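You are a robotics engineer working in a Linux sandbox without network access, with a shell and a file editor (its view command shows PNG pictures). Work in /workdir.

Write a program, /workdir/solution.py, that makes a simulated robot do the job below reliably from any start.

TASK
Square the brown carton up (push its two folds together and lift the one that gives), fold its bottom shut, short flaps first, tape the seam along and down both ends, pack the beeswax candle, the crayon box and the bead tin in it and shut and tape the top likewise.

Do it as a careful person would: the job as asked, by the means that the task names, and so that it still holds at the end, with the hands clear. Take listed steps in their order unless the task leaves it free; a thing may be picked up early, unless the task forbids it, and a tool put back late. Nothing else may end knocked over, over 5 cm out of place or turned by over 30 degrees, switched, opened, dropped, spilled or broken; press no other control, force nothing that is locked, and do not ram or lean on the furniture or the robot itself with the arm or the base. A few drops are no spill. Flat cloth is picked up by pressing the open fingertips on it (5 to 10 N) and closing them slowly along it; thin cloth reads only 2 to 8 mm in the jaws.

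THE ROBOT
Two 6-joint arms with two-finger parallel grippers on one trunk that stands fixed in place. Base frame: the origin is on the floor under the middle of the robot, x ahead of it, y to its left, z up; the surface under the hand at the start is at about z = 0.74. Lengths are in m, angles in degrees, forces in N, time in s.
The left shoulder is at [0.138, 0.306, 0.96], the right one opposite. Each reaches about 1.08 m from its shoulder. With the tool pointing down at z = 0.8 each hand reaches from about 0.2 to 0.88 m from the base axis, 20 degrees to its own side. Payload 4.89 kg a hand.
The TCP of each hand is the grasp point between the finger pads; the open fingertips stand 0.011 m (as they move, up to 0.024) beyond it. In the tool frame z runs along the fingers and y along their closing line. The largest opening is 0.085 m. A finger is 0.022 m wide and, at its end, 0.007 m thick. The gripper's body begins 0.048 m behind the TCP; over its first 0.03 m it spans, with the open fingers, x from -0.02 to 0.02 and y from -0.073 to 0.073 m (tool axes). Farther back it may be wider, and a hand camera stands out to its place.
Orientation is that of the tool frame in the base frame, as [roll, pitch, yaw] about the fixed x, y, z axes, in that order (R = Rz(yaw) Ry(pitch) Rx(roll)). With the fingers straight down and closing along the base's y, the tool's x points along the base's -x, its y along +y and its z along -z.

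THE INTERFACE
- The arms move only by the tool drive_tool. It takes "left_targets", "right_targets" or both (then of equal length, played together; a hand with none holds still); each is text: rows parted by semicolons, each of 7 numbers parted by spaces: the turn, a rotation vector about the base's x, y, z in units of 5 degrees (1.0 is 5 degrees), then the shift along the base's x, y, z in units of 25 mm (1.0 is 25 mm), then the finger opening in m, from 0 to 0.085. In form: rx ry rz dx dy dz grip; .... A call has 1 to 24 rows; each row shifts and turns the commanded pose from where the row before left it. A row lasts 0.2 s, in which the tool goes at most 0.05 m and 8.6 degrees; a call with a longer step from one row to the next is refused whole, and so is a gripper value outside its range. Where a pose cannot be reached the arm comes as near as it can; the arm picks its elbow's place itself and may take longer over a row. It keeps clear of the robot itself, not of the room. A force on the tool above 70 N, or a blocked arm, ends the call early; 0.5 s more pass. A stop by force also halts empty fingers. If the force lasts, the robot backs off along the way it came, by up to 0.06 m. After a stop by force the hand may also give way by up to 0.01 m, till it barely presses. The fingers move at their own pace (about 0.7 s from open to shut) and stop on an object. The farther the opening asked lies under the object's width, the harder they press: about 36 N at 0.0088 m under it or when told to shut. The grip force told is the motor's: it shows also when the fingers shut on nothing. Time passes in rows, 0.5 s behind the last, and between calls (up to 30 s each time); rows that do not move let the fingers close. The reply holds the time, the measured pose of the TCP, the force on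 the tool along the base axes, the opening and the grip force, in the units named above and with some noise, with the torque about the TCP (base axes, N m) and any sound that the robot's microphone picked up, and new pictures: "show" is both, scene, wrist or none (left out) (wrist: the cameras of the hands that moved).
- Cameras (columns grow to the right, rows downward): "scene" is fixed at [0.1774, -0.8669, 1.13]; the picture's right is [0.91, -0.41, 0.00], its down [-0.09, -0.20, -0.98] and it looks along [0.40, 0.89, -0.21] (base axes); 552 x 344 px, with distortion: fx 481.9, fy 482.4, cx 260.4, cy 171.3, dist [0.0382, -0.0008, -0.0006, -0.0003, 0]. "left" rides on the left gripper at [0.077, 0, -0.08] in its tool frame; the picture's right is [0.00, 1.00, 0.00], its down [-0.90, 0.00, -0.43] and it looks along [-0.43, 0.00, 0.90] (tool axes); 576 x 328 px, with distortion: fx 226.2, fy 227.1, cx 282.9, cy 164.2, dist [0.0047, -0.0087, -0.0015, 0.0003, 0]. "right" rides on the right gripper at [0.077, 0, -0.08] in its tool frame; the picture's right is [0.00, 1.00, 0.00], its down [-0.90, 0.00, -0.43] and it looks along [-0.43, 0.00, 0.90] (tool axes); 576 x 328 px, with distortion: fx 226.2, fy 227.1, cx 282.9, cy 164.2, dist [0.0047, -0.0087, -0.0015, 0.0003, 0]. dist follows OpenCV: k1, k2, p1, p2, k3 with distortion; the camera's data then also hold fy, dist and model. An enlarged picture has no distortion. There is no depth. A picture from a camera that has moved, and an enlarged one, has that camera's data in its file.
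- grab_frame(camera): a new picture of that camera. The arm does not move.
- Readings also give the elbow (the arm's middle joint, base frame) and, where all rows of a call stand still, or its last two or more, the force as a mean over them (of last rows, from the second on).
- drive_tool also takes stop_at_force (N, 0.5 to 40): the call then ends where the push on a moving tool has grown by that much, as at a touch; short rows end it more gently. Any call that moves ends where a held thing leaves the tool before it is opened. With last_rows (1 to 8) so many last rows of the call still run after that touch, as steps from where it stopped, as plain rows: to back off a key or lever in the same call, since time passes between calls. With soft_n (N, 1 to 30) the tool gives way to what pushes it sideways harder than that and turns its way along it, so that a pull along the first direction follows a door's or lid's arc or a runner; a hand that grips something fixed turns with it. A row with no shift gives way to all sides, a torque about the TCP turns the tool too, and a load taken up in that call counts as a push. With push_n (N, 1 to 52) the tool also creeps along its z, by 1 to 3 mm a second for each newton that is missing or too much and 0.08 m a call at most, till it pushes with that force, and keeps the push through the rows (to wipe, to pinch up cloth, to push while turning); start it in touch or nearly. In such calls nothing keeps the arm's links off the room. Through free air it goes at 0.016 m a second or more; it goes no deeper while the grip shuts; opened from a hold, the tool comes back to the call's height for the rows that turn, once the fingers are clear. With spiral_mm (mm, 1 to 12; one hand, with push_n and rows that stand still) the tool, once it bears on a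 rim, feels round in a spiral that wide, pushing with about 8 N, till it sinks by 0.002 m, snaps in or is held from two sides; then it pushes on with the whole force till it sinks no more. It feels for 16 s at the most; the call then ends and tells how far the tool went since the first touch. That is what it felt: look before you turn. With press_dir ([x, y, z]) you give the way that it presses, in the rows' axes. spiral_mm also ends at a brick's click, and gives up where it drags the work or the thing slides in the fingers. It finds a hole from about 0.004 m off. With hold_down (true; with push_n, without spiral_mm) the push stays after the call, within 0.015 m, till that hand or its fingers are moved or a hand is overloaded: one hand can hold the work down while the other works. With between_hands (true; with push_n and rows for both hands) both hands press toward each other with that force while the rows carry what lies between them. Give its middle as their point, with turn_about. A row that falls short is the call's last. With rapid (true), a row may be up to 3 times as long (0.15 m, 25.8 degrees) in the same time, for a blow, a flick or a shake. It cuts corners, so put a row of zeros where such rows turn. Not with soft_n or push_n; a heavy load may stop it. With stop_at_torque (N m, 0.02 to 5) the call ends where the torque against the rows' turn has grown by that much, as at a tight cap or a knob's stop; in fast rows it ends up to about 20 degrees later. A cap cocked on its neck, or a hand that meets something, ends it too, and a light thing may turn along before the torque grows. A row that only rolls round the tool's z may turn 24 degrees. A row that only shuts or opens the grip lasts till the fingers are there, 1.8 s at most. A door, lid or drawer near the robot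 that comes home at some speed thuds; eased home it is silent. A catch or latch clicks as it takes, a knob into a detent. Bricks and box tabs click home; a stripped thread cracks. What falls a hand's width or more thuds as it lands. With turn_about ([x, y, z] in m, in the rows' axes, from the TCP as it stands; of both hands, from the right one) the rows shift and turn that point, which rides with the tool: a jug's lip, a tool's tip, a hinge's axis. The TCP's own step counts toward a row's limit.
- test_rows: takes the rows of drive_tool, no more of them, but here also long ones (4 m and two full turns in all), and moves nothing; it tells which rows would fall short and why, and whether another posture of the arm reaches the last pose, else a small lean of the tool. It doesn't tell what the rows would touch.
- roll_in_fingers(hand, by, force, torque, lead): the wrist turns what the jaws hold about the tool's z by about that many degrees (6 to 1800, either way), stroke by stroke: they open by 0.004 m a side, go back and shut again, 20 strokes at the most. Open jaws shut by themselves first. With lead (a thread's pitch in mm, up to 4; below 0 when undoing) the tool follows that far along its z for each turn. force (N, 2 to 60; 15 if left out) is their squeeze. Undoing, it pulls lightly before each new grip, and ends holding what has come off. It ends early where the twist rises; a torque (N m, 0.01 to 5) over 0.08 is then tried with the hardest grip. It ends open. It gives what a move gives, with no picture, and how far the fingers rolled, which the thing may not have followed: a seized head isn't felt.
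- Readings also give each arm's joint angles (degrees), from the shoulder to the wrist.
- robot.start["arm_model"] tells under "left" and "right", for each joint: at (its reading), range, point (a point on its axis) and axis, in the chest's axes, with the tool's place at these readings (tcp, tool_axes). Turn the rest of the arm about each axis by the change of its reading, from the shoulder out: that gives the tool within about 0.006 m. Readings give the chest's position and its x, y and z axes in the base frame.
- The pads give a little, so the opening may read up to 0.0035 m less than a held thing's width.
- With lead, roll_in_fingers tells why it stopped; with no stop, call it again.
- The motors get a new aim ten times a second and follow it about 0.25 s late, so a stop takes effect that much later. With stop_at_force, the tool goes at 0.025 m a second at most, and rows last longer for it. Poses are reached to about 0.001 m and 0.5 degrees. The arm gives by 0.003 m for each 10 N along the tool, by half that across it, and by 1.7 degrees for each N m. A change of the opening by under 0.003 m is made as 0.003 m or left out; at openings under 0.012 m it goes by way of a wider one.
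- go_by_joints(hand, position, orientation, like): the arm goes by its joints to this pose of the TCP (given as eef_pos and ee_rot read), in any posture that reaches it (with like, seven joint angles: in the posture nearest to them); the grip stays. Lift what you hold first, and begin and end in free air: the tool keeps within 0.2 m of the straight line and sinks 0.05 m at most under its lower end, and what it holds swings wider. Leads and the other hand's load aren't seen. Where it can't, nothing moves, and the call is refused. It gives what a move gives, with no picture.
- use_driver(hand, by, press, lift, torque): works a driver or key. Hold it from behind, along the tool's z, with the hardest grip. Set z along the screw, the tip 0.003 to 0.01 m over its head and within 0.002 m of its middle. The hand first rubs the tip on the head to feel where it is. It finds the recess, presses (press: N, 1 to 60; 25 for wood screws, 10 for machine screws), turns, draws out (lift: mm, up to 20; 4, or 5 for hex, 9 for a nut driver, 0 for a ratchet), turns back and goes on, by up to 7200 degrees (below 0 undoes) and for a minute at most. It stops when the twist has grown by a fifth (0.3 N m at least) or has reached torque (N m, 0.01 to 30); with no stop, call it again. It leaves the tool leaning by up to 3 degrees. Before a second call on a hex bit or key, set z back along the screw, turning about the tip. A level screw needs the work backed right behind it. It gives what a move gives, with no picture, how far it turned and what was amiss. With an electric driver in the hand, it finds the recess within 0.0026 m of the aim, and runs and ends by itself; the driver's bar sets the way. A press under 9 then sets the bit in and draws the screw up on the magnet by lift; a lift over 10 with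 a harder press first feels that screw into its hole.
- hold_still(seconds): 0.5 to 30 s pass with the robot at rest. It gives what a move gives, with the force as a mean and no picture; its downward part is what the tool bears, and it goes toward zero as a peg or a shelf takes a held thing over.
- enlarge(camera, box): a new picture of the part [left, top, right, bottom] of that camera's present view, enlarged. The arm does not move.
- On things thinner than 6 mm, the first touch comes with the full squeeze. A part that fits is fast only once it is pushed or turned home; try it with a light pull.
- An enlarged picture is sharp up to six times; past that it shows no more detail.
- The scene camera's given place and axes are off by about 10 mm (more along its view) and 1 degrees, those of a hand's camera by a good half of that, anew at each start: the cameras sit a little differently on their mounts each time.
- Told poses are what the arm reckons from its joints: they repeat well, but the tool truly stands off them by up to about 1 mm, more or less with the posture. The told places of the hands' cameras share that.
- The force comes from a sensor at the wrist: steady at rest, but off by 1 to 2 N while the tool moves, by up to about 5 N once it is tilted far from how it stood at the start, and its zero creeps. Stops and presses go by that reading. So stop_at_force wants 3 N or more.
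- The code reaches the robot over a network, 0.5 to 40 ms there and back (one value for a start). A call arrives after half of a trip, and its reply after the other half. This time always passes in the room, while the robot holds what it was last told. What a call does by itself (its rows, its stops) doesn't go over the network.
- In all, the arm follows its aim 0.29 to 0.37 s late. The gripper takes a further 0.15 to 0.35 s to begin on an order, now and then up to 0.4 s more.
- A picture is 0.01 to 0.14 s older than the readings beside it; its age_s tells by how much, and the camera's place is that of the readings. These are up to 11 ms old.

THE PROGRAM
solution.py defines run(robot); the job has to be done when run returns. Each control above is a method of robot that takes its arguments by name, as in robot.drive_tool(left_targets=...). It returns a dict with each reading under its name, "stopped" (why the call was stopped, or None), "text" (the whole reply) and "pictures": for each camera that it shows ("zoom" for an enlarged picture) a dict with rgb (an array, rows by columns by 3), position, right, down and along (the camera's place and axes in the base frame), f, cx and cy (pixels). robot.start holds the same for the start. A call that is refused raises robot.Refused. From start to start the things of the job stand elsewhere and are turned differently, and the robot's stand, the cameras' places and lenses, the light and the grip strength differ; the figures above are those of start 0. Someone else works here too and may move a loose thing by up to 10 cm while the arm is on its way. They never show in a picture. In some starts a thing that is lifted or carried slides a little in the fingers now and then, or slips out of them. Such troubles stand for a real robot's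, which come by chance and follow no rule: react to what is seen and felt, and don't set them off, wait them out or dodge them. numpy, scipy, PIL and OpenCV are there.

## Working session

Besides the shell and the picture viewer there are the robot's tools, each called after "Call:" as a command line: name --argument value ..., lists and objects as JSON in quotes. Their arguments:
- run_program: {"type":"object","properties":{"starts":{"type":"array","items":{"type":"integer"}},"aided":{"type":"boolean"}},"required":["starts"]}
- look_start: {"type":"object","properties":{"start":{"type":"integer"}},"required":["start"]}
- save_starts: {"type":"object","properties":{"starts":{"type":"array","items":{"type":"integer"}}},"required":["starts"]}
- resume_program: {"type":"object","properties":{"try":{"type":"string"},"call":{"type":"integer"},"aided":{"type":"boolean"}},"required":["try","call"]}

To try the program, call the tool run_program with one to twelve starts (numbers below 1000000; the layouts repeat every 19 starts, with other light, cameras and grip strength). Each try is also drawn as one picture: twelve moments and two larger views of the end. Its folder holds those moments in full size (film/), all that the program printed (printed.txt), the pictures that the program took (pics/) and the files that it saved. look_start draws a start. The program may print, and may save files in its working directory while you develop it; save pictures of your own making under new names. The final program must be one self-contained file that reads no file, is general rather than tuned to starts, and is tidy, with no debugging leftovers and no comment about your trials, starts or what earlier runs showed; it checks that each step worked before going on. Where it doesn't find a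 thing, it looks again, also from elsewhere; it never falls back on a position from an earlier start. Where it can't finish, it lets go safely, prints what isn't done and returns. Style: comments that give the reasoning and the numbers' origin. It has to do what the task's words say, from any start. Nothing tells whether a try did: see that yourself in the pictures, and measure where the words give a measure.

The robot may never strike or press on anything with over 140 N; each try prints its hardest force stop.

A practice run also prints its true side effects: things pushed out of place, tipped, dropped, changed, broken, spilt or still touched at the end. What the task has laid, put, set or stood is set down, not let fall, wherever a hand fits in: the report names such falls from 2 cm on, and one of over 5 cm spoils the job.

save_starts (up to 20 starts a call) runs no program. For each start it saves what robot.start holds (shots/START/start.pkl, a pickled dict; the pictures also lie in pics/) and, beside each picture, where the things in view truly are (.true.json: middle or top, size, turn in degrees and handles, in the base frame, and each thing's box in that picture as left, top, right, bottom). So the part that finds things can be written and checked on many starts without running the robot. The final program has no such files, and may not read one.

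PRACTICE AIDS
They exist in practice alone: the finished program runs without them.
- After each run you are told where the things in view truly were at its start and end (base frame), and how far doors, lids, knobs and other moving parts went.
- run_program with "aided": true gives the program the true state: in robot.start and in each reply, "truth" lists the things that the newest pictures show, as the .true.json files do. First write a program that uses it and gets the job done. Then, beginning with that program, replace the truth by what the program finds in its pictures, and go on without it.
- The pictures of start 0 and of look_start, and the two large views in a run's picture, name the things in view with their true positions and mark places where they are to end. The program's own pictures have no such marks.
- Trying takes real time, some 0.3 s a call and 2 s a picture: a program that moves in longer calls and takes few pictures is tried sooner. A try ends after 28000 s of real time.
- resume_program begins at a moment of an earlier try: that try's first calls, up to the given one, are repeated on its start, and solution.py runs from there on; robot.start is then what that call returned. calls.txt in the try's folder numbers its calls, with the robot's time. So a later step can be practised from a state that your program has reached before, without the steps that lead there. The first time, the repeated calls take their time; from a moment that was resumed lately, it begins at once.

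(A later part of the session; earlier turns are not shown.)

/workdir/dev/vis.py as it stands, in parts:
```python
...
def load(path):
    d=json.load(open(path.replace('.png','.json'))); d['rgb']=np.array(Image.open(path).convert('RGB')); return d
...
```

View /tmp/m.png

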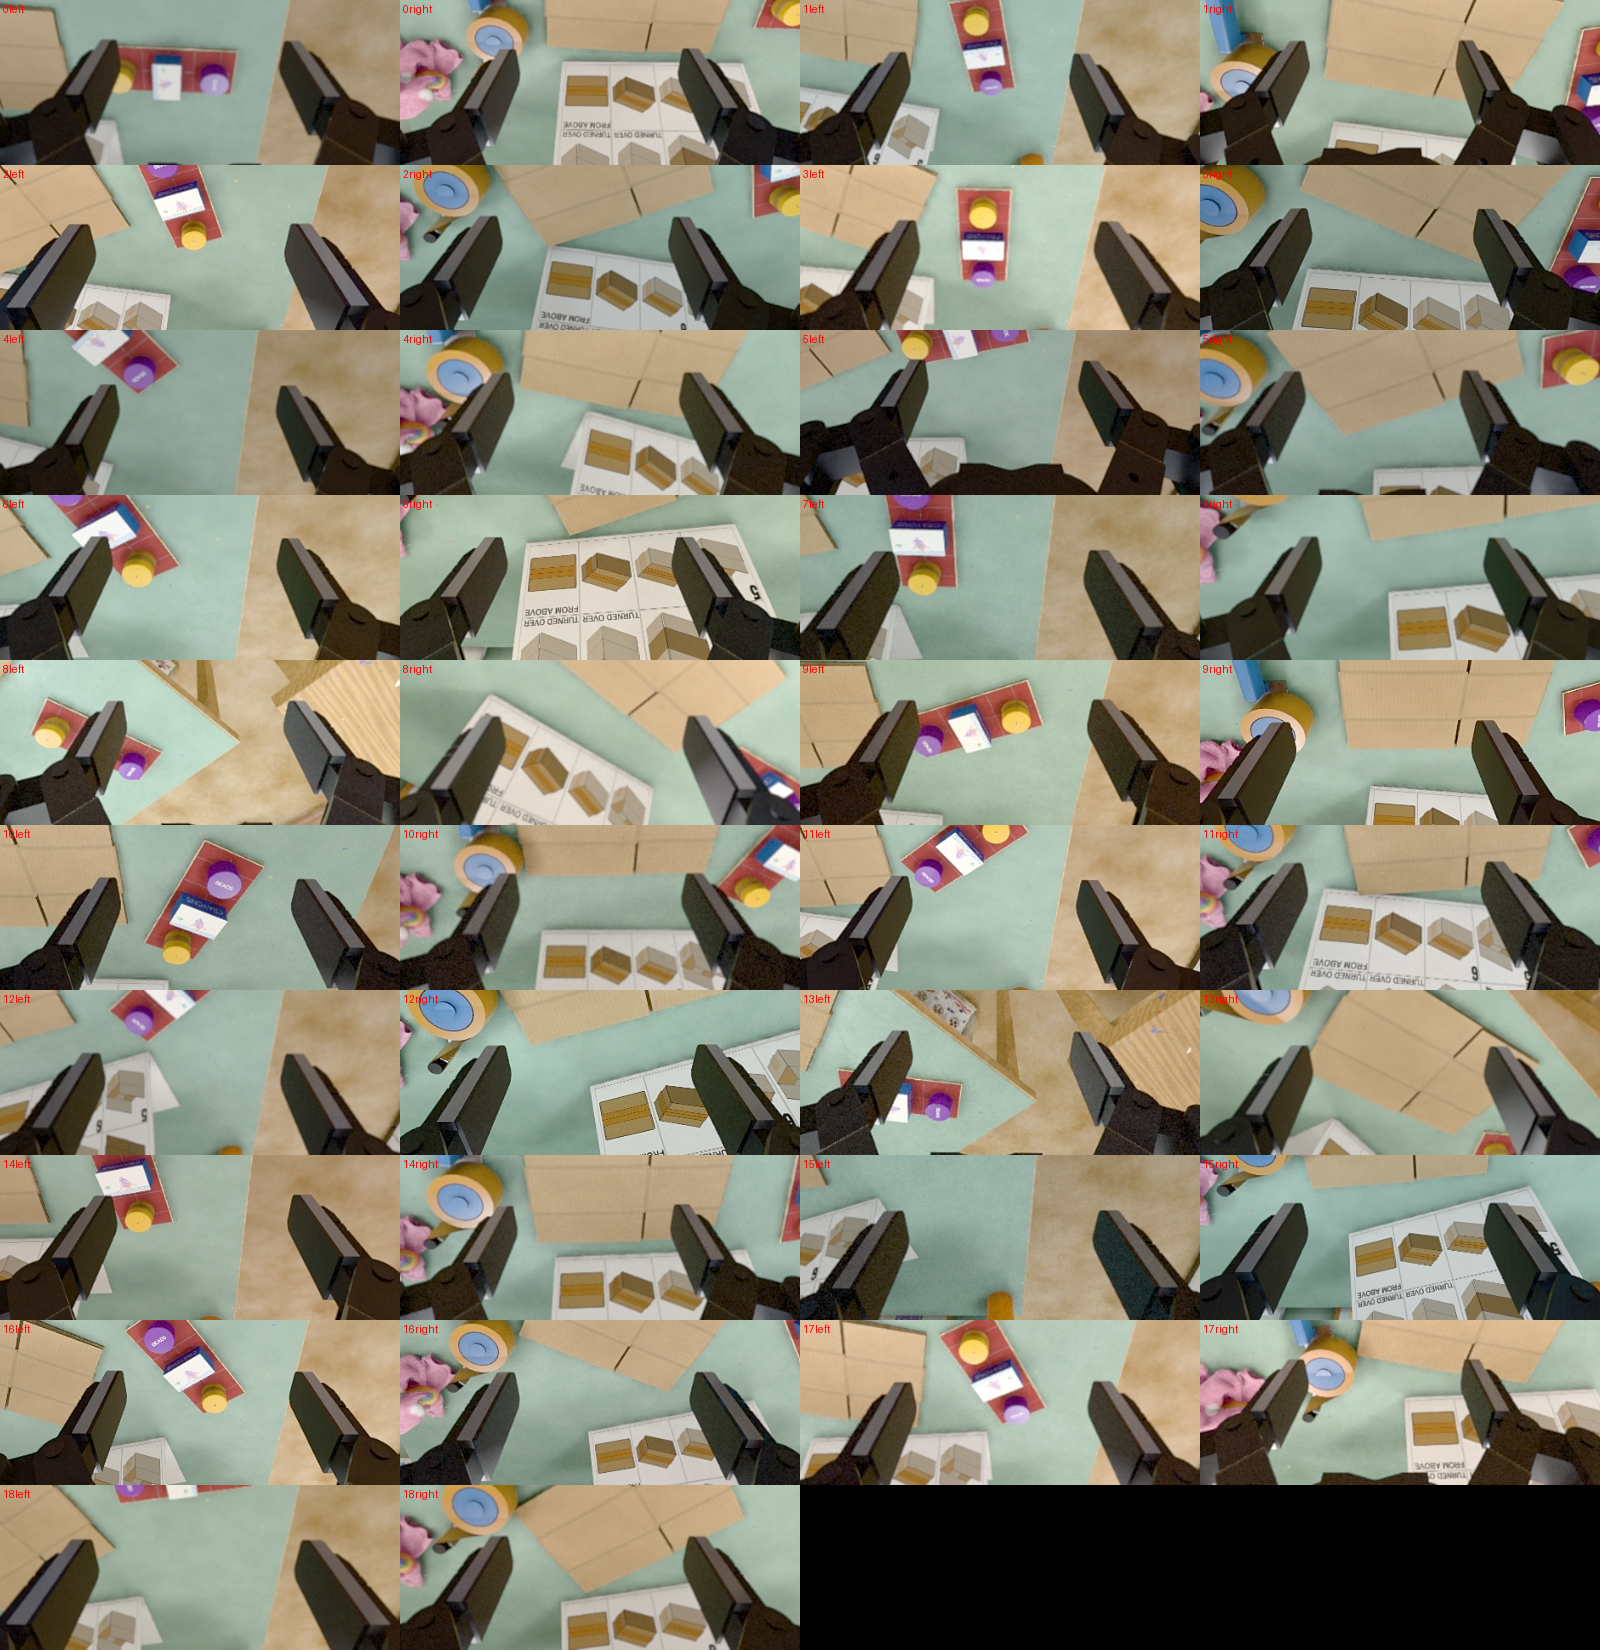

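```bash
cd /workdir; cat > /tmp/c.py <<'EOF'
import sys; sys.path.insert(0,'dev')
import pickle,numpy as np,json,cv2
W=np.full((700,1400,3),200,np.uint8); T=[]
def put(x,y,col,ox,x0,y0,sc):
    u=((x-x0)*sc).astype(int); v=(699-(y-y0)*sc).astype(int); k=(u>=0)&(u<700)&(v>=0)&(v<700); W[v[k],u[k]+ox]=col[k]
for v in np.arange(-2,2.6,.5):
    for ox,x0,y0,sc in ((0,-1.2,-1.8,200),(700,-1.5,-2,200)):
        u=int((v-x0)*sc); w=int(699-(v-y0)*sc)
        if 0<=u<700: W[:,u+ox]=170; cv2.putText(W,'%.1f'%v,(u+ox,695),0,.4,(0,0,0))
        if 0<=w<700: W[w,ox:ox+700]=170; cv2.putText(W,'%.1f'%v,(ox,w),0,.4,(0,0,0))
for s in range(19):
    d=pickle.load(open(f'shots/{s}/start.pkl','rb'))
    for h in ('left','right'):
        c=d['pictures'][h]; im=cv2.GaussianBlur(c['rgb'].astype(np.float32),(0,0),1)
        L=np.log(im+8); g=(L[...,1]-L[...,0]>0.12)&(L[...,1]-L[...,2]>-0.05)&(im[...,1]>50)
        t=np.median(L[g],0); T.append([t[0]-t[1],t[2]-t[1],np.exp(t[1])])
        gr=np.abs(L-cv2.GaussianBlur(L,(0,0),2)).max(2)<0.04
        N=(L-t)[gr]; col=np.clip(np.exp(N+np.log([110,160,140]))-8,0,255)
        k=N.max(1)>-0.9; N=N[k]; col=col[k]
        put(N[:,0]-N[:,1],N[:,2]-N[:,1],col,0,-1.2,-1.8,200); put(N[:,0]-N[:,2],N[:,1],col,700,-1.5,-2,200)
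T=np.array(T); print(T.min(0),T.max(0),T.mean(0))
cv2.imwrite('/tmp/m2.png',W[...,::-1])
EOF
python /tmp/c.py
```

```text
[ -0.27887535  -0.19613409 131.60124   ] [-1.4836884e-01 -8.6773396e-02  2.0245888e+02] [-2.0053294e-01 -1.3675238e-01  1.5939375e+02]
```

View /tmp/m2.png

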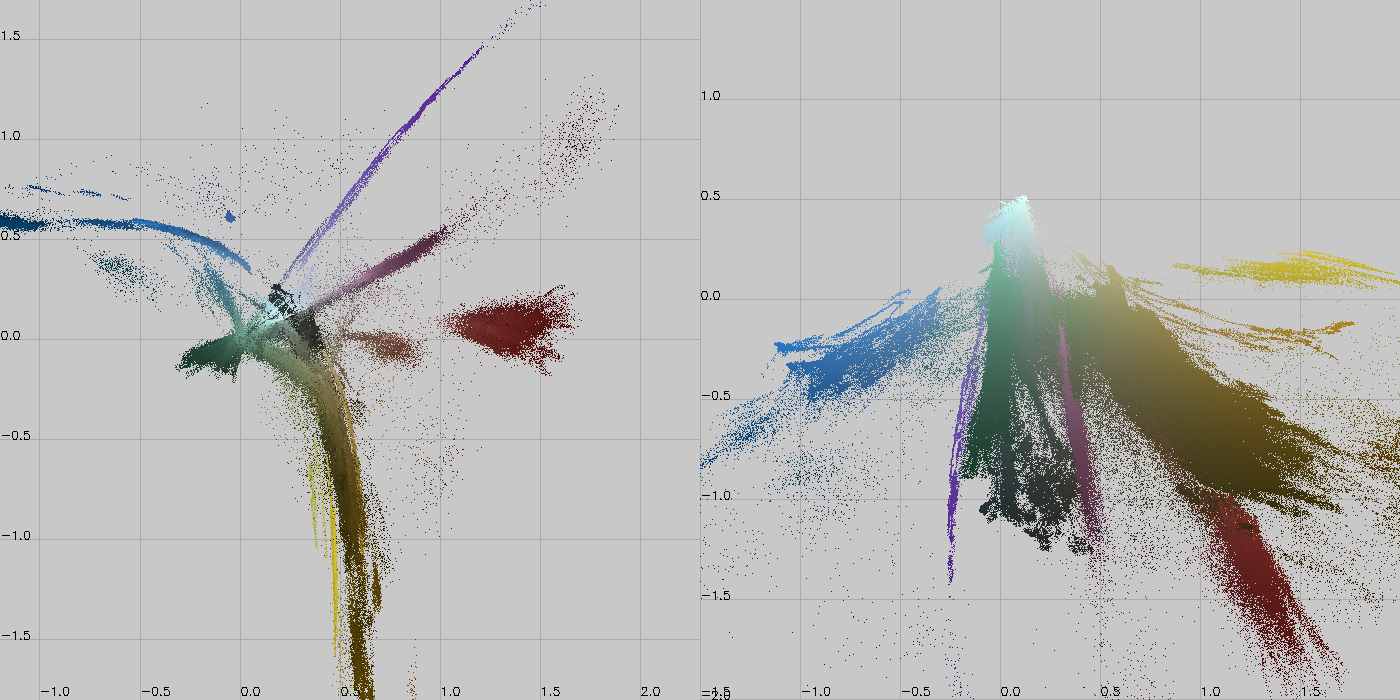

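```bash
cd /workdir; cat > /tmp/c.py <<'EOF'
import pickle,numpy as np,cv2
np.set_printoptions(precision=2,suppress=True,linewidth=160)
for s in (3,8,12):
  D=pickle.load(open(f'runs/033_start{s}/survey.pkl','rb'))
  for h in ('left','right'):
    o=''
    for c in D['pics']:
        if c['cam']!=h: continue
        im=cv2.GaussianBlur(c['rgb'].astype(np.float32),(0,0),1)
        L=np.log(im+8); g=(L[...,1]-L[...,0]>0.1)&(L[...,1]-L[...,2]>0)&(im[...,1]>50)
        t=np.median(L[g],0); o+=' (%.2f %.2f %d)'%(t[0]-t[1],t[2]-t[1],np.exp(t[1]))
    print(s,h,o)
print(D['truth'].keys()); print(D['truth'].get('leaflet'))
EOF
python /tmp/c.py; cat > /tmp/c.py <<'EOF'
import pickle,numpy as np,cv2
from PIL import Image
ims=[]
for s in (3,12):
  D=pickle.load(open(f'runs/033_start{s}/survey.pkl','rb'))
  ims.append(np.hstack([c['rgb'] for c in D['pics'] if c['tag'] in('near','carton')]))
Image.fromarray(np.vstack(ims)).save('/tmp/m.png')
EOF
python /tmp/c.py
```

```text
3 left  (-0.17 -0.15 187) (-0.17 -0.15 196) (-0.17 -0.16 152) (-0.17 -0.15 175) (-0.17 -0.16 167) (-0.16 -0.15 159)
3 right  (-0.24 -0.11 138) (-0.24 -0.11 140) (-0.24 -0.12 118) (-0.24 -0.13 123) (-0.24 -0.12 128)
8 left  (-0.21 -0.13 202) (-0.21 -0.14 186) (-0.20 -0.13 180) (-0.22 -0.14 180) (-0.23 -0.14 177) (-0.22 -0.14 182)
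8 right  (-0.16 -0.17 161) (-0.14 -0.15 130) (-0.17 -0.17 136) (-0.17 -0.18 142) (-0.16 -0.17 157)
12 left  (-0.20 -0.12 147) (-0.19 -0.12 130) (-0.20 -0.13 140) (-0.20 -0.13 134) (-0.21 -0.13 147) (-0.20 -0.13 141)
12 right  (-0.25 -0.13 166) (-0.26 -0.14 144) (-0.27 -0.14 134) (-0.26 -0.14 139) (-0.26 -0.14 147)
dict_keys(['brown carton', 'beeswax candle', 'brown carton inside', 'crayon box', 'bead tin', 'brown carton back wall', 'brown carton back bottom flap', 'brown carton back top flap', 'brown carton left wall', 'brown carton front bottom flap', 'brown carton left bottom flap', 'brown carton front top flap', 'brown carton left top flap', 'blue tape gun', 'red project board', 'leaflet', 'pink t-shirt', 'brown carton right bottom flap', 'brown carton right wall'])
{'name': 'leaflet', 'centre': [0.878, 0.19, 0.873], 'size': [0.42, 0.193, 0.265], 'yaw': -70.0, 'tilt': 0, 'foot_top_z': [0.74, 1.005]}
```

View /tmp/m.png

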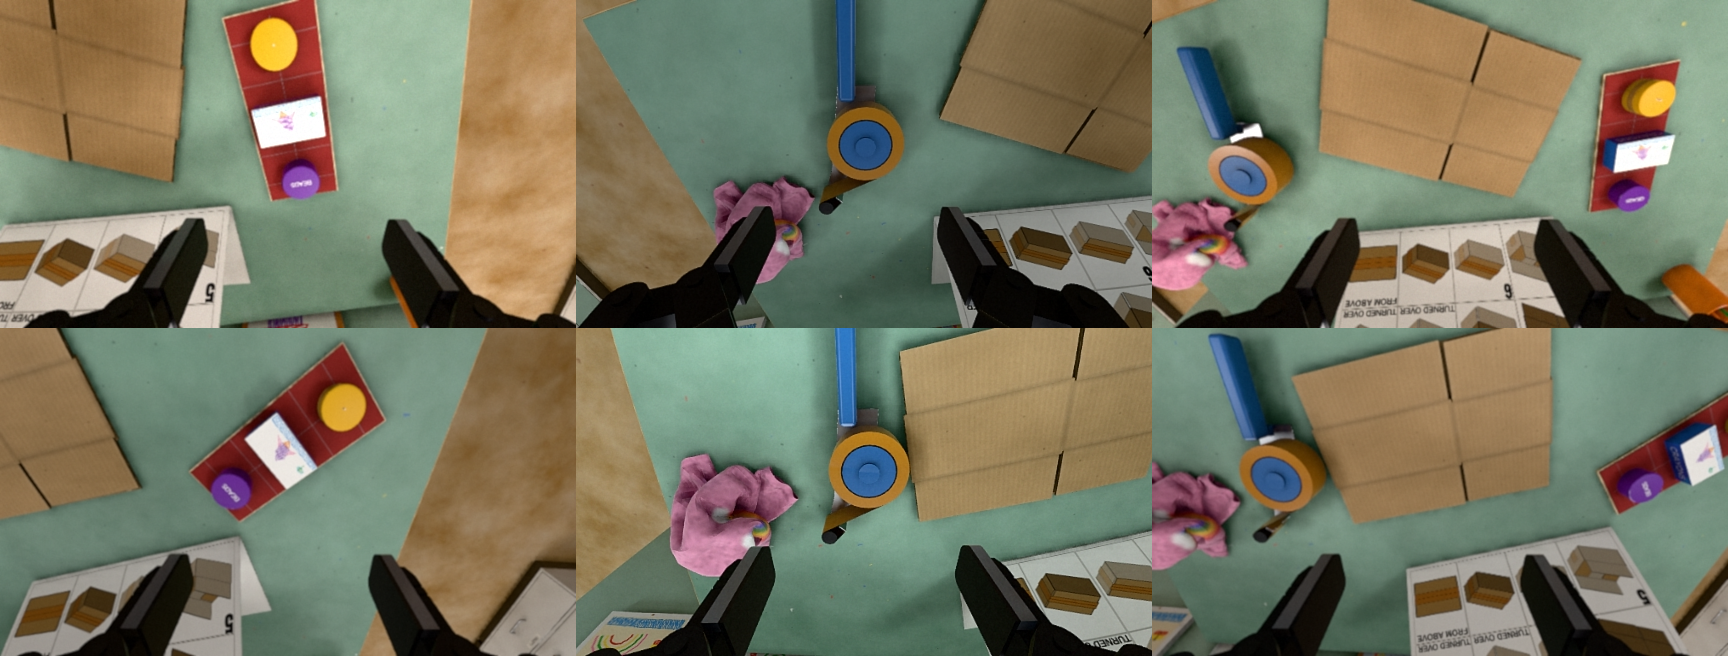

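```bash
mkdir -p /workdir/src; cd /workdir; cat > src/a_geom.py <<'EOF'
import itertools

import cv2
import numpy as np
from scipy.optimize import least_squares
from scipy.spatial.transform import Rotation

X, Y, Z = np.eye(3)
TABLE = 0.74            # height of the work surface, from the robot's description
HANDS = ('left', 'right')


class Failed(Exception):
    """A step that could not be finished."""


def unit(v):
    v = np.asarray(v, float)
    return v / np.linalg.norm(v)


def cos(deg):
    return np.cos(np.radians(deg))


def sin(deg):
    return np.sin(np.radians(deg))


def wrap(deg):
    return (deg + 180) % 360 - 180


def heading(v):
    return np.degrees(np.arctan2(v[1], v[0]))


def level(deg):
    """The level unit vector with this heading."""
    return np.array([cos(deg), sin(deg), 0.0])


def turn(axis, deg):
    return Rotation.from_rotvec(unit(axis) * np.radians(deg)).as_matrix()


def ramp(x, low, high):
    return np.clip((x - low) / (high - low), 0, 1)


def tool(z, x):
    """Tool orientation with the fingers along z and the camera's side towards x."""
    z = unit(z)
    x = unit(x - z * (x @ z))
    return np.column_stack([x, np.cross(z, x), z])


def leaning(towards, deg):
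    """Fingers down, their tips swung by deg to a level direction; the camera is on the other side."""
    return tool(sin(deg) * towards - cos(deg) * Z, -towards)


def placed(pose, points):
    """Points of a thing that stands at pose = (x, y, heading), in the base frame."""
    c, s = cos(pose[2]), sin(pose[2])
    return np.asarray(points) @ np.array([[c, s, 0], [-s, c, 0], [0, 0, 1]]) + [pose[0], pose[1], TABLE]


def box(xs, ys, zs):
    return np.array(list(itertools.product(xs, ys, zs)), float)


def drum(x, y, radius, zs):
    return np.array([[x + radius * cos(a), y + radius * sin(a), z] for a in range(0, 360, 10) for z in zs])

EOF
cat > src/c_vision.py <<'EOF'

# ---------------------------------------------------------------- pictures

class Camera:
    """A hand camera: its white balance, and where it truly sits on its mount.

    The told place is off by several mm. Features that pictures from different poses share must
    lie on rays that meet, and that fixes the six numbers of the error.
    """
    SPREAD = np.array([0.006, 0.006, 0.012, 0.012, 0.012, 0.012])   # expected error, m and rad

    def __init__(self, picture):
        self.error = np.zeros(6)
        self.features, self.pairs = [], []
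        # The table fills much of the first picture; its red and blue are 0.82 and 0.87 of its green.
        rgb = cv2.GaussianBlur(picture['rgb'].astype(np.float32), (0, 0), 1) + 8
        red, green, blue = rgb.transpose(2, 0, 1)
        table = (green > 1.1 * red) & (green > blue) & (green > 60)
        self.gains = np.ones(3, np.float32)
        if table.mean() > 0.03:
            self.gains[::2] = 0.82 / np.median((red / green)[table]), 0.87 / np.median((blue / green)[table])

    def calibrate(self, view):
        grey = view.rgb.mean(axis=2)
        grey = np.uint8(np.clip(grey * 140 / np.median(grey), 0, 255))
        sift = cv2.SIFT_create(2500, contrastThreshold=0.015, enable_precise_upscale=True)
        points, marks = sift.detectAndCompute(grey, np.uint8(view.free))
        if len(points) < 10:
            return
        rays = np.array([[*p.pt, 1] for p in points]) @ np.linalg.inv(view.lens).T
        rays /= np.linalg.norm(rays, axis=1, keepdims=True)
        marks = np.sqrt(marks / marks.sum(axis=1, keepdims=True))
        for other, other_rays, other_marks in self.features:
            same = [(a.queryIdx, a.trainIdx) for a, b in cv2.BFMatcher().knnMatch(marks, other_marks, k=2)
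                    if a.distance < 0.8 * b.distance]
            if same and np.linalg.norm(view.told[0] - other.told[0]) > 0.04:
                i, j = np.array(same).T
                self.pairs.append((view, rays[i], other, other_rays[j]))
        self.features.append((view, rays, marks))
        if not self.pairs:
            return
        for gate in (12, 5, 2, 1.2):                                 # pixels
            good = np.abs(self.misses(self.error)) < gate
            self.error = least_squares(
                lambda e: np.r_[self.misses(e)[good] / 0.3, e / self.SPREAD],    # 0.3 px of noise
                self.error, loss='cauchy', f_scale=gate, x_scale=self.SPREAD).x

    def misses(self, error):
        """By how many pixels the two rays to each shared feature pass each other."""
        out = []
        for a, rays_a, b, rays_b in self.pairs:
            (pa, axes_a), (pb, axes_b) = a.pose(error), b.pose(error)
            ra, rb, base = rays_a @ axes_a.T, rays_b @ axes_b.T, pb - pa
            scale = np.sqrt((np.cross(base, ra) ** 2 + np.cross(base, rb) ** 2).sum(axis=1))
            out.append(np.cross(ra, rb) @ base / scale * a.lens[0, 0])
        return np.concatenate(out)


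class View:
    """One picture, freed of distortion and colour cast, with its colours sorted into classes."""

    def __init__(self, picture, camera):
        self.camera = camera
        self.told = np.array(picture['position']), np.column_stack([picture[k] for k in ('right', 'down', 'along')])
        self.lens = np.array([[picture['f'], 0, picture['cx']],
                              [0, picture.get('fy', picture['f']), picture['cy']], [0, 0, 1]])
        rgb = picture['rgb'].astype(np.float32)
        free = np.ones(rgb.shape[:2], np.float32)
        if picture.get('dist') is not None:
            rgb, free = (cv2.undistort(m, self.lens, np.array(picture['dist'], float)) for m in (rgb, free))
        self.rgb = rgb * camera.gains
        # The camera's own fingers come into the picture from below, no farther than 6 degrees
        # under its axis; there, whatever is near to black is taken for them.
        soft = cv2.GaussianBlur(self.rgb, (0, 0), 0.8)
        self.light = np.percentile(soft[..., 1], 75)
        below = np.arange(len(rgb))[:, None] > picture['cy'] + 0.09 * picture['f']
        grey = np.ptp(soft, axis=2) < 0.15 * self.light
        own = below & grey & (soft.max(axis=2) < 0.42 * self.light)
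        own = cv2.morphologyEx(np.uint8(own), cv2.MORPH_OPEN, np.ones((5, 5), np.uint8))
        self.free = (cv2.dilate(own, np.ones((17, 17), np.uint8)) == 0) & (free > 0.99)
        # Classes by the logarithms of red and blue over green, which shade leaves nearly as they are.
        r, g, b = np.log(soft + 8).transpose(2, 0, 1)
        u, v, bright = r - g, b - g, soft[..., 1] / self.light
        self.colour = {
            'green': ramp(-u, 0.05, 0.14) * ramp(-v, -0.03, 0.05),
            'tan': ramp(u, 0.05, 0.15) * ramp(-v, 0.1, 0.2) * ramp(-u, -0.7, -0.55),
            'blue': ramp(v - u, 0.2, 0.35) * ramp(-u, 0.04, 0.1) * ramp(v, 0.05, 0.15),
            'purple': ramp(v, 0.1, 0.2) * ramp(u, 0.03, 0.1) * ramp(v - u, -0.03, 0.03),
            'red': ramp(u, 0.55, 0.75) * ramp(0.6 * u - np.abs(v), 0, 0.1),
            'yellow': ramp(-v - 1.6 * u, 0.05, 0.3) * ramp(u, 0.03, 0.1) * ramp(bright, 0.45, 0.7),
            'white': ramp(-np.hypot(u, v), -0.16, -0.1) * ramp(bright, 0.6, 0.8),
        }

    def pose(self, error=None):
        error = self.camera.error if error is None else error
        place, axes = self.told
        return place + axes @ error[:3], axes @ Rotation.from_rotvec(error[3:]).as_matrix()

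    def project(self, points):
        place, axes = self.pose()
        seen = (np.asarray(points) - place) @ axes @ self.lens.T
        return seen[..., :2] / np.maximum(seen[..., 2:], 0.005)

    def read(self, layer, pixels):
        """A layer's values at these pixels (rows by columns by 2), zero outside the picture."""
        pixels = np.clip(pixels, -9, 9999).astype(np.float32)
        return cv2.remap(layer.astype(np.float32), pixels, None, cv2.INTER_LINEAR)


STEP = 0.004    # cell size of the plans in which things are sought


def plan(views, height, middle, half, colours):
    """The colours that the views show on a level plane, and which cells any of them sees."""
    offsets = np.arange(-half, half + STEP / 2, STEP)
    x, y = np.meshgrid(middle[0] + offsets, middle[1] + offsets)
    cells = np.dstack([x, y, np.full_like(x, TABLE + height)])
    total, layers = 1e-6, dict.fromkeys(colours, 0)
    for view in views:
        pixels = view.project(cells)
        weight = view.read(view.free, pixels) * (0.4 / np.linalg.norm(cells - view.pose()[0], axis=2)) ** 4
        total = total + weight
        for name in layers:
            layers[name] = layers[name] + weight * view.read(view.colour[name], pixels)
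    return cells, {name: np.float32(layer / total) for name, layer in layers.items()}, total > 1e-3


def search(views, thing, middle, radius, headings):
    """The pose at which the plan looks most like the thing's patches of colour, and how well (0 to 1)."""
    cells, layers, _ = plan(views, thing.top, middle, radius + thing.reach, {p[0] for p in thing.patches})
    n = int(thing.reach / STEP)
    x, y = np.meshgrid(*[np.arange(-n, n + 1) * STEP] * 2)
    within = np.linalg.norm(cells[..., :2] - middle[:2], axis=2) <= radius
    best = -np.inf, None
    for angle in headings:
        u, v = cos(angle) * x + sin(angle) * y, cos(angle) * y - sin(angle) * x
        score = 0
        for colour, weight, shape in thing.patches:
            mask = np.float32(shape(u, v))
            score = score + weight * cv2.filter2D(layers[colour], -1, mask / mask.sum())
        score = np.where(within, score, -1)
        at = np.unravel_index(score.argmax(), score.shape)
        if score[at] > best[0]:
            best = score[at], np.array([*cells[at][:2], angle])
    return best[1], best[0]


def outline(view, solids):
    """Points on the outline that convex solids make in a view, as (corner, corner, share, solid)."""
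    corners = [view.project(s) for s in solids]
    hulls = [cv2.convexHull(np.float32(c), returnPoints=False)[:, 0] for c in corners]
    first = np.cumsum([0] + [len(s) for s in solids])
    rows = []
    for k, hull in enumerate(hulls):
        for a, b in zip(hull, np.roll(hull, -1)):
            n = int(np.clip(np.linalg.norm(corners[k][a] - corners[k][b]) / 4, 1, 100))
            rows += [(first[k] + a, first[k] + b, (i + 0.5) / n, k) for i in range(n)]
    a, b, share, solid = np.array(rows).T
    a, b, solid, share = a.astype(int), b.astype(int), solid.astype(int), share[:, None]
    points = np.concatenate(solids)
    pixels, along = view.project(points[a] * (1 - share) + points[b] * share), np.concatenate(corners)
    along = along[b] - along[a]
    outward = along[:, ::-1] * [1, -1] / np.maximum(np.linalg.norm(along, axis=1, keepdims=True), 1e-9)
    covered = np.zeros(view.free.shape, np.uint8)
    for c, hull in zip(corners, hulls):
        cv2.fillConvexPoly(covered, np.int32(np.clip(c[hull], -1e5, 1e5) * 16), 1, shift=4)
    keep = view.read(covered, (pixels + 2.5 * outward)[None])[0] < 0.5
    for side in (-3, 3):
        keep &= view.read(view.free, (pixels + side * outward)[None])[0] > 0.99
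    return a[keep], b[keep], share[keep], solid[keep], pixels[keep], outward[keep]


def fit(views, model, start, spread, reaches=(10, 6, 3, 2)):
    """Move a model till its outline lies on the edges in the views.

    model(numbers) gives convex solids, each with the mix of red, green and blue that is higher
    inside it than around it. spread tells how far each number may well be off at the start.
    Returns the numbers, the share of the outline that is confirmed, and what doubt is left.
    """
    numbers, spread = np.array(start, float), np.array(spread, float)
    mixes = [tuple(mix) for _, mix in model(numbers)]
    layers = [{mix: cv2.GaussianBlur(v.rgb @ np.float32(mix), (0, 0), 0.8) / v.light for mix in set(mixes)}
              for v in views]
    for reach in reaches:
        solids, edges = [s for s, _ in model(numbers)], []
        steps = np.arange(-reach - 1, reach + 1.01, 0.25)
        for view, layer in zip(views, layers):
            a, b, share, solid, pixels, outward = outline(view, solids)
            if not len(a):
                continue
            across = pixels[:, None] + steps[:, None] * outward[:, None]
            values = {mix: view.read(layer[mix], across) for mix in layer}
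            values = np.array([values[mixes[k]][i] for i, k in enumerate(solid)])
            fall = (values[:, :-8] - values[:, 8:]) * (view.read(view.free, across)[:, 4:-4] > 0.99)
            peak = (fall * np.exp(-0.5 * (steps[4:-4] / reach) ** 2)).argmax(axis=1)
            near = np.abs(np.arange(fall.shape[1]) - peak[:, None]) <= 6
            strength = fall[np.arange(len(peak)), peak]
            mass = np.maximum(fall - 0.7 * strength[:, None], 0) * near + 1e-9
            offset = (mass * steps[4:-4]).sum(axis=1) / mass.sum(axis=1)
            edges.append((view, a, b, share, pixels + offset[:, None] * outward, outward, ramp(strength, 0.03, 0.1)))
        if not edges:
            return numbers, 0.0, spread

        def gaps(trial):
            points = np.concatenate([s for s, _ in model(trial)])
            return np.concatenate([((view.project(points[a] * (1 - share) + points[b] * share) - found)
                                    * outward).sum(axis=1) for view, a, b, share, found, outward, _ in edges])

        weight = np.concatenate([e[-1] for e in edges])
        for _ in range(4):
            gap = gaps(numbers)
            slopes = np.column_stack([(gaps(numbers + 0.01 * d) - gap) / 0.01 for d in np.diag(spread)])
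            trust = weight / (1 + (gap / (0.3 * reach)) ** 2)
            normal = slopes.T @ (trust[:, None] * slopes) + np.eye(len(spread))
            numbers -= spread * np.linalg.solve(normal, slopes.T @ (trust * gap) + (numbers - start) / spread)
    confirmed = np.mean(weight * (np.abs(gaps(numbers)) < 1.5))
    return numbers, confirmed, spread * np.sqrt(np.diag(np.linalg.inv(normal)))

EOF
cat > src/d_things.py <<'EOF'

# ---------------------------------------------------------------- the things
# Sizes are in m, in each thing's own frame, with z from the table top.

WARM, COLD, LIGHT = (1, -1, 0), (-0.7, -0.3, 1), (0, 1, 0)      # colour mixes for fit()


def rectangle(x, y, rim=0.0):
    """A rectangle of these half sizes, or else the band of width rim around it."""
    if rim:
        return lambda u, v: rectangle(x + rim, y + rim)(u, v) & ~rectangle(x, y)(u, v)
    return lambda u, v: (np.abs(u) < x) & (np.abs(v) < y)


def ring(inner, outer, x=0.0, y=0.0):
    return lambda u, v: (np.hypot(u - x, v - y) >= inner) & (np.hypot(u - x, v - y) < outer)


class Thing:
    """What a thing looks like: patches of colour at the height of its top, and solids."""

    def __init__(self, name, top, reach, patches, solids, headings=(0,)):
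        self.name, self.top, self.reach = name, top, reach
        self.patches, self.solids, self.headings = patches, solids, headings

    def model(self, pose):
        return [(placed(pose, solid), mix) for solid, mix in self.solids]


# The flat carton: x runs from its left fold to its right one. The flaps are 4 mm narrower than the walls.
FLAT = Thing('flat carton', 0.01, 0.25,
             [('tan', 0.6, rectangle(0.18, 0.12)), ('green', 0.4, rectangle(0.19, 0.13, 0.02))],
             [(box((-0.1865, 0.1865), (-0.05, 0.05), (0.001, 0.009)), WARM),
              (box((-0.182, 0.182), (-0.1255, 0.1255), (0.001, 0.011)), WARM)], range(-180, 0, 4))

# The tape gun lies on its side: x runs from the handle's end to the roller, the roll is to the left.
GUN = Thing('tape gun', 0.05, 0.17,
            [('blue', 0.35, ring(0, 0.034, 0.036, 0.011)), ('tan', 0.25, ring(0.04, 0.051, 0.036, 0.011)),
             ('blue', 0.4, lambda u, v: rectangle(0.055, 0.009)(u + 0.092, v + 0.0175))],
            [(box((-0.153, -0.03), (-0.028, -0.007), (0.012, 0.046)), COLD),
             (drum(0.036, 0.011, 0.038, (0.054,)), COLD)], range(-180, 180, 4))

BOARD = 0.008   # thickness of the board that the three things lie on
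CANDLE = Thing('beeswax candle', BOARD + 0.035, 0.05,
               [('yellow', 1, ring(0, 0.023)), ('yellow', -0.6, ring(0.034, 0.046)), ('tan', -0.4, ring(0.034, 0.046))],
               [(drum(0, 0, 0.025, (BOARD, BOARD + 0.035)), (0, 1, -1))])
CRAYONS = Thing('crayon box', BOARD + 0.03, 0.07,
                [('white', 1.2, rectangle(0.041, 0.023)), ('white', -1.5, rectangle(0.046, 0.029, 0.012))],
                [(box((-0.0425, 0.0425), (-0.025, 0.025), (BOARD + 0.03,)), LIGHT)], range(0, 180, 6))
TIN = Thing('bead tin', BOARD + 0.03, 0.05,
            [('purple', 1, ring(0, 0.025)), ('purple', -1, ring(0.036, 0.048))],
            [(drum(0, 0, 0.027, (BOARD, BOARD + 0.03)), (0, -1, 1))])

EOF
cat > dev/t_vis.py <<'EOF'
import sys,pickle,json,time
exec(''.join(open('src/'+f).read() for f in ('a_geom.py','c_vision.py','d_things.py')))
np.set_printoptions(precision=1,suppress=True,linewidth=170)
def tpose(T,name):
    k={'flat carton':'brown carton','tape gun':'blue tape gun'}.get(name,name)
    if k not in T: return None
    t=T[k]; c=np.array(t['centre'])
    if k=='brown carton':
        y=t['yaw']
        if 'brown carton back wall' in T: y=heading(np.array(T['brown carton back wall']['pivot'])-c)
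        return np.array([*(c+0.075*level(y))[:2],y])
    return np.array([*c[:2],t['yaw']])
def err(p,t,per=360):
    if t is None: return np.r_[p[:2]*1000,p[2]]
    d=p-t; c,s=cos(t[2]),sin(t[2]); return np.array([(c*d[0]+s*d[1])*1000,(c*d[1]-s*d[0])*1000,(d[2]+per/2)%per-per/2 if per else 0])
if __name__=='__main__':
  for f in sys.argv[1:]:
    D=pickle.load(open(f,'rb')); cams={}; V=[]
    for c in D['pics']:
        cam=cams.setdefault(c['cam'],None) or Camera(c); cams[c['cam']]=cam
        v=View(c,cam); v.tag=c['tag']; v.hand=c['cam']; V.append(v)
    t=time.time(); P={}
    for th in (FLAT,GUN,CANDLE,CRAYONS,TIN):
        P[th]=search([v for v in V if v.tag in('start','high')],th,np.array([.7,0]),0.8,th.headings)
    print(f,'search %.1fs'%(time.time()-t)); t=time.time()
    for v in V: v.camera.calibrate(v)
    print('calib %.1fs'%(time.time()-t),[np.r_[c.error[:3]*1000,np.degrees(c.error[3:])*10] for c in cams.values()])
    for th,per in ((FLAT,180),(GUN,360),(CANDLE,0),(CRAYONS,180),(TIN,0)):
        T=tpose(D['truth'],th.name); o=f'{th.name[:8]:8} {err(P[th][0],T,per)} s={P[th][1]:.2f} |'
        for v in V:
            if v.tag in('near','carton','v3') and np.linalg.norm(v.pose()[0][:2]-P[th][0][:2])<0.25:
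                p,_=search([v],th,P[th][0],0.12,th.headings)
                p,q,d=fit([v],th.model,p,[.02,.02,8]); o+=f' {v.hand[0]}{v.tag[:2]}{err(p,T,per)} {q:.2f}'
        print(o)
EOF
python dev/t_vis.py runs/033_start{3,8,12,13}/survey.pkl
```

```text
runs/033_start3/survey.pkl search 6.4s
calib 2.3s [array([-4.9, -2.4,  6.9,  1. , -3.8, -3.9]), array([ 3. ,  1.8, -0.3,  2.7, -2.6, -0.7])]
flat car [-4.4  1.6  2.2] s=0.97 | lv3[-77.5 -37.9 -65.8] 0.08 rv3[ 78.5  44.8 -66.2] 0.03 lca[0.7 0.9 0.3] 0.90
tape gun [ 0.  0. -7.] s=0.99 | rv3[ 1.3  0.4 -1.1] 0.97 rne[ 1.   0.6 -0.9] 0.96
beeswax  [-4.  -0.1  0. ] s=0.88 | lv3[ 0.5 -0.6  0. ] 1.00 lne[-0.4 -0.2  0. ] 1.00
crayon b [-6.1  3.9  1. ] s=1.08 | lv3[ 0.4 -0.8 -0.1] 1.00 lne[-0.7 -0.8  0. ] 1.00
bead tin [-8.   0.9  0. ] s=0.90 | lne[-0.8  0.8  0. ] 1.00
runs/033_start8/survey.pkl search 6.3s
calib 2.7s [array([-5.7,  2.8, -5.4, -2.3,  3.2,  1. ]), array([ 1.8, -2.1, 10.9,  1. , -3.3,  1.3])]
flat car [-3.6 -0.3  2.2] s=0.92 | lv3[-117.1   17.6  -80.5] 0.01 rv3[127.9   0.4  -0.4] 0.45 rne[ 2.8  7.2 -2.5] 0.55 lca[ 1.2 -0.1  0.3] 0.95
tape gun [ 5.8 -2.5 -4. ] s=0.85 | rv3[ 0.9  0.5 -0.9] 0.94 rne[ 0.6 -0.1 -0.5] 0.95
beeswax  [-21.7   3.5   0. ] s=0.61 | lv3[-0.6 -0.6  0. ] 1.00 lne[0.5 0.1 0. ] 1.00
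crayon b [-7.5  2.2 -2. ] s=0.95 | lne[0.3 0.  0.3] 1.00
bead tin [-13.8  -4.5   0. ] s=0.85 | lne[ 1.7 -0.3  0. ] 1.00
runs/033_start12/survey.pkl search 6.2s
calib 2.4s [array([ 0.3, -5.9,  9.4,  1.7,  2.1, -2. ]), array([-2.8, -2.2, 14.4, -3.7,  1.8,  2.3])]
flat car [ 0.3 -0.1  1. ] s=0.93 | lv3[-106.    33.9  -86.7] 0.00 rv3[115.7  -1.8 -23.1] 0.15 lca[ 2.3 -1.3 -0. ] 0.93
tape gun [-1.3 -3.9 -9. ] s=0.98 | rv3[ 0.4  0.5 -0.3] 0.94 rne[0.5 0.3 0. ] 0.94
beeswax  [1.3 4.3 0. ] s=0.96 | lne[0.2 0.3 0. ] 1.00
crayon b [-3.1  7.  -1. ] s=1.01 | lv3[ 1.4  1.8 -0.6] 1.00 lne[ 0.3 -0.2 -0.4] 1.00
bead tin [2.1 0.8 0. ] s=0.88 | lv3[0.4 0.  0. ] 1.00 lne[ 0.2 -1.1  0. ] 1.00
runs/033_start13/survey.pkl search 6.2s
calib 2.5s [array([ 3.1,  3.6, -4.7,  3.9, -1.5, -4. ]), array([-2.2, -1.8,  4.5,  2.2,  2.1, -5. ])]
flat car [-3.4  4.3 -0.4] s=0.95 | lv3[-75.3  37.1  70.8] 0.06 rv3[59.9 16.1 89.2] 0.27 lca[2.2 0.3 0.1] 0.99
tape gun [ 7.1  0.1 -2. ] s=0.99 | rv3[ 2.  -1.6 -0.5] 0.97 rne[ 1.8 -0.6 -0.3] 0.96
beeswax  [-3.3  1.5  0. ] s=0.75 | lne[ 0.  -0.1  0. ] 1.00
crayon b [-3.8 -1.6  3. ] s=1.08 | lne[ 0.5 -0.5  0.3] 1.00
bead tin [-12.8  -2.    0. ] s=0.87 | lne[ 1.4 -0.4  0. ] 1.00
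```

```bash
cd /workdir; grep -hE "SHORT|stopped|reach|short" runs/*/printed.txt | cut -c1-330 | sed 's/[0-9.-]\+/N/g' | sort | uniq -c | sort -rn | head -20; grep -h -B1 -A12 -m1 "time_s" runs/00[2-6]*/printed.txt | head -50 | cut -c1-250
```

```text
     13 [N t=N] short N |l p=N,N,N e=N,N,N a=N F=N,N,N w=N |r p=N,N,N e=N,N,N a=N F=N,N,N w=N
      8    stopped: stopped in row N (left hand): the held thing left the tool; the commanded pose is now the 
      6    stopped: stopped in row N (left hand): the force on the tool changed by as much as was asked; the commanded pose now lies on the row's line, as far along as the tool got
      5    SHORT: ['right hand out of reach, approached as far as the arm can: row N (row N: joint N at its end (N is at the shoulder); short by N m and N degrees)']
      4 [N t=N] short |l p=N,N,N e=N,N,N a=N F=N,N,N w=N |r p=N,N,N e=N,N,N a=N F=N,N,N w=N
      4    stopped: stopped in row N (right hand): the force on the tool passed its limit at N N (the reading
      4    stopped: stopped in row N (left hand): the force on the tool changed by as much as was asked; the c
      3    stopped: stopped in row N (right hand): the force on the tool passed its limit at N N (the readings are from after the stop); the commanded pose is now the measured one
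      2    stopped: stopped in row N (right hand): the force on the tool changed by as much as was asked; the 
      1 right hand out of reach, approached as far as the arm can: row N (row N: joint N at its end (N is at the shoulder); short by N m and N degrees)
      1 every row is in reach
      1    stopped: stopped in row N (right hand): the held thing left the tool; the commanded pose is now the
      1    stopped: stopped in row N (right hand): the force on the tool passed its limit at N N (the readin
      1    stopped: stopped in row N (right hand): the force on the tool changed by as much as was asked; the commanded pose now lies on the row's line, as far along as the tool got
      1    SHORT: ['left hand out of reach, approached as far as the arm can: row N (row N: joint N at its end (N is at the shoulder); short by N m and N degrees)']
      1    SHORT: ["right hand out of reach, approached as far as the arm can: row N (row N: the arm would meet the robot's body; short by N m and N degrees)"]
      1     bNmove(right=[shortpose(C,a,hs,sg,p) for p in ph],v=N,hold=N); bNrep(str(ph[N])); print('   ',bNlast['right_mean force'])
[13 t=14.5]  | l p=[0.4596 0.5286 1.0032] e=[ 0.2 -0.2 -0.1] a=0.1 F=[0.5 0.1 0.1] w=0.0851 | r p=[ 0.7893 -0.2732  0.8561] e=[-16.7 -11.8  -9.8] a=45.2 F=[-1.2 -1.  -1.5] w=0.0851
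time_s: 14.5
left_eef_pos: [0.4596, 0.5286, 1.0032]
left_ee_rot: [-179.9, 0.1, -179.9]
left_ft_force: [0.5, 0.1, 0.1]
left_wrist_torque: [-0.01, 0.06, 0.0]
left_gripper_width: 0.0851
left_gripper_force: 0.0
left_joint angles: [-34.2, -10.5, 0.0, 120.3, 109.9, 89.9, -34.1]
left_elbow: [-0.0001, 0.371, 1.378]
right_eef_pos: [0.7893, -0.2732, 0.8561]
right_ee_rot: [-151.8, 26.0, -41.6]
right_ft_force: [-1.2, -1.0, -1.5]
right_wrist_torque: [0.25, -0.12, -0.04]
```

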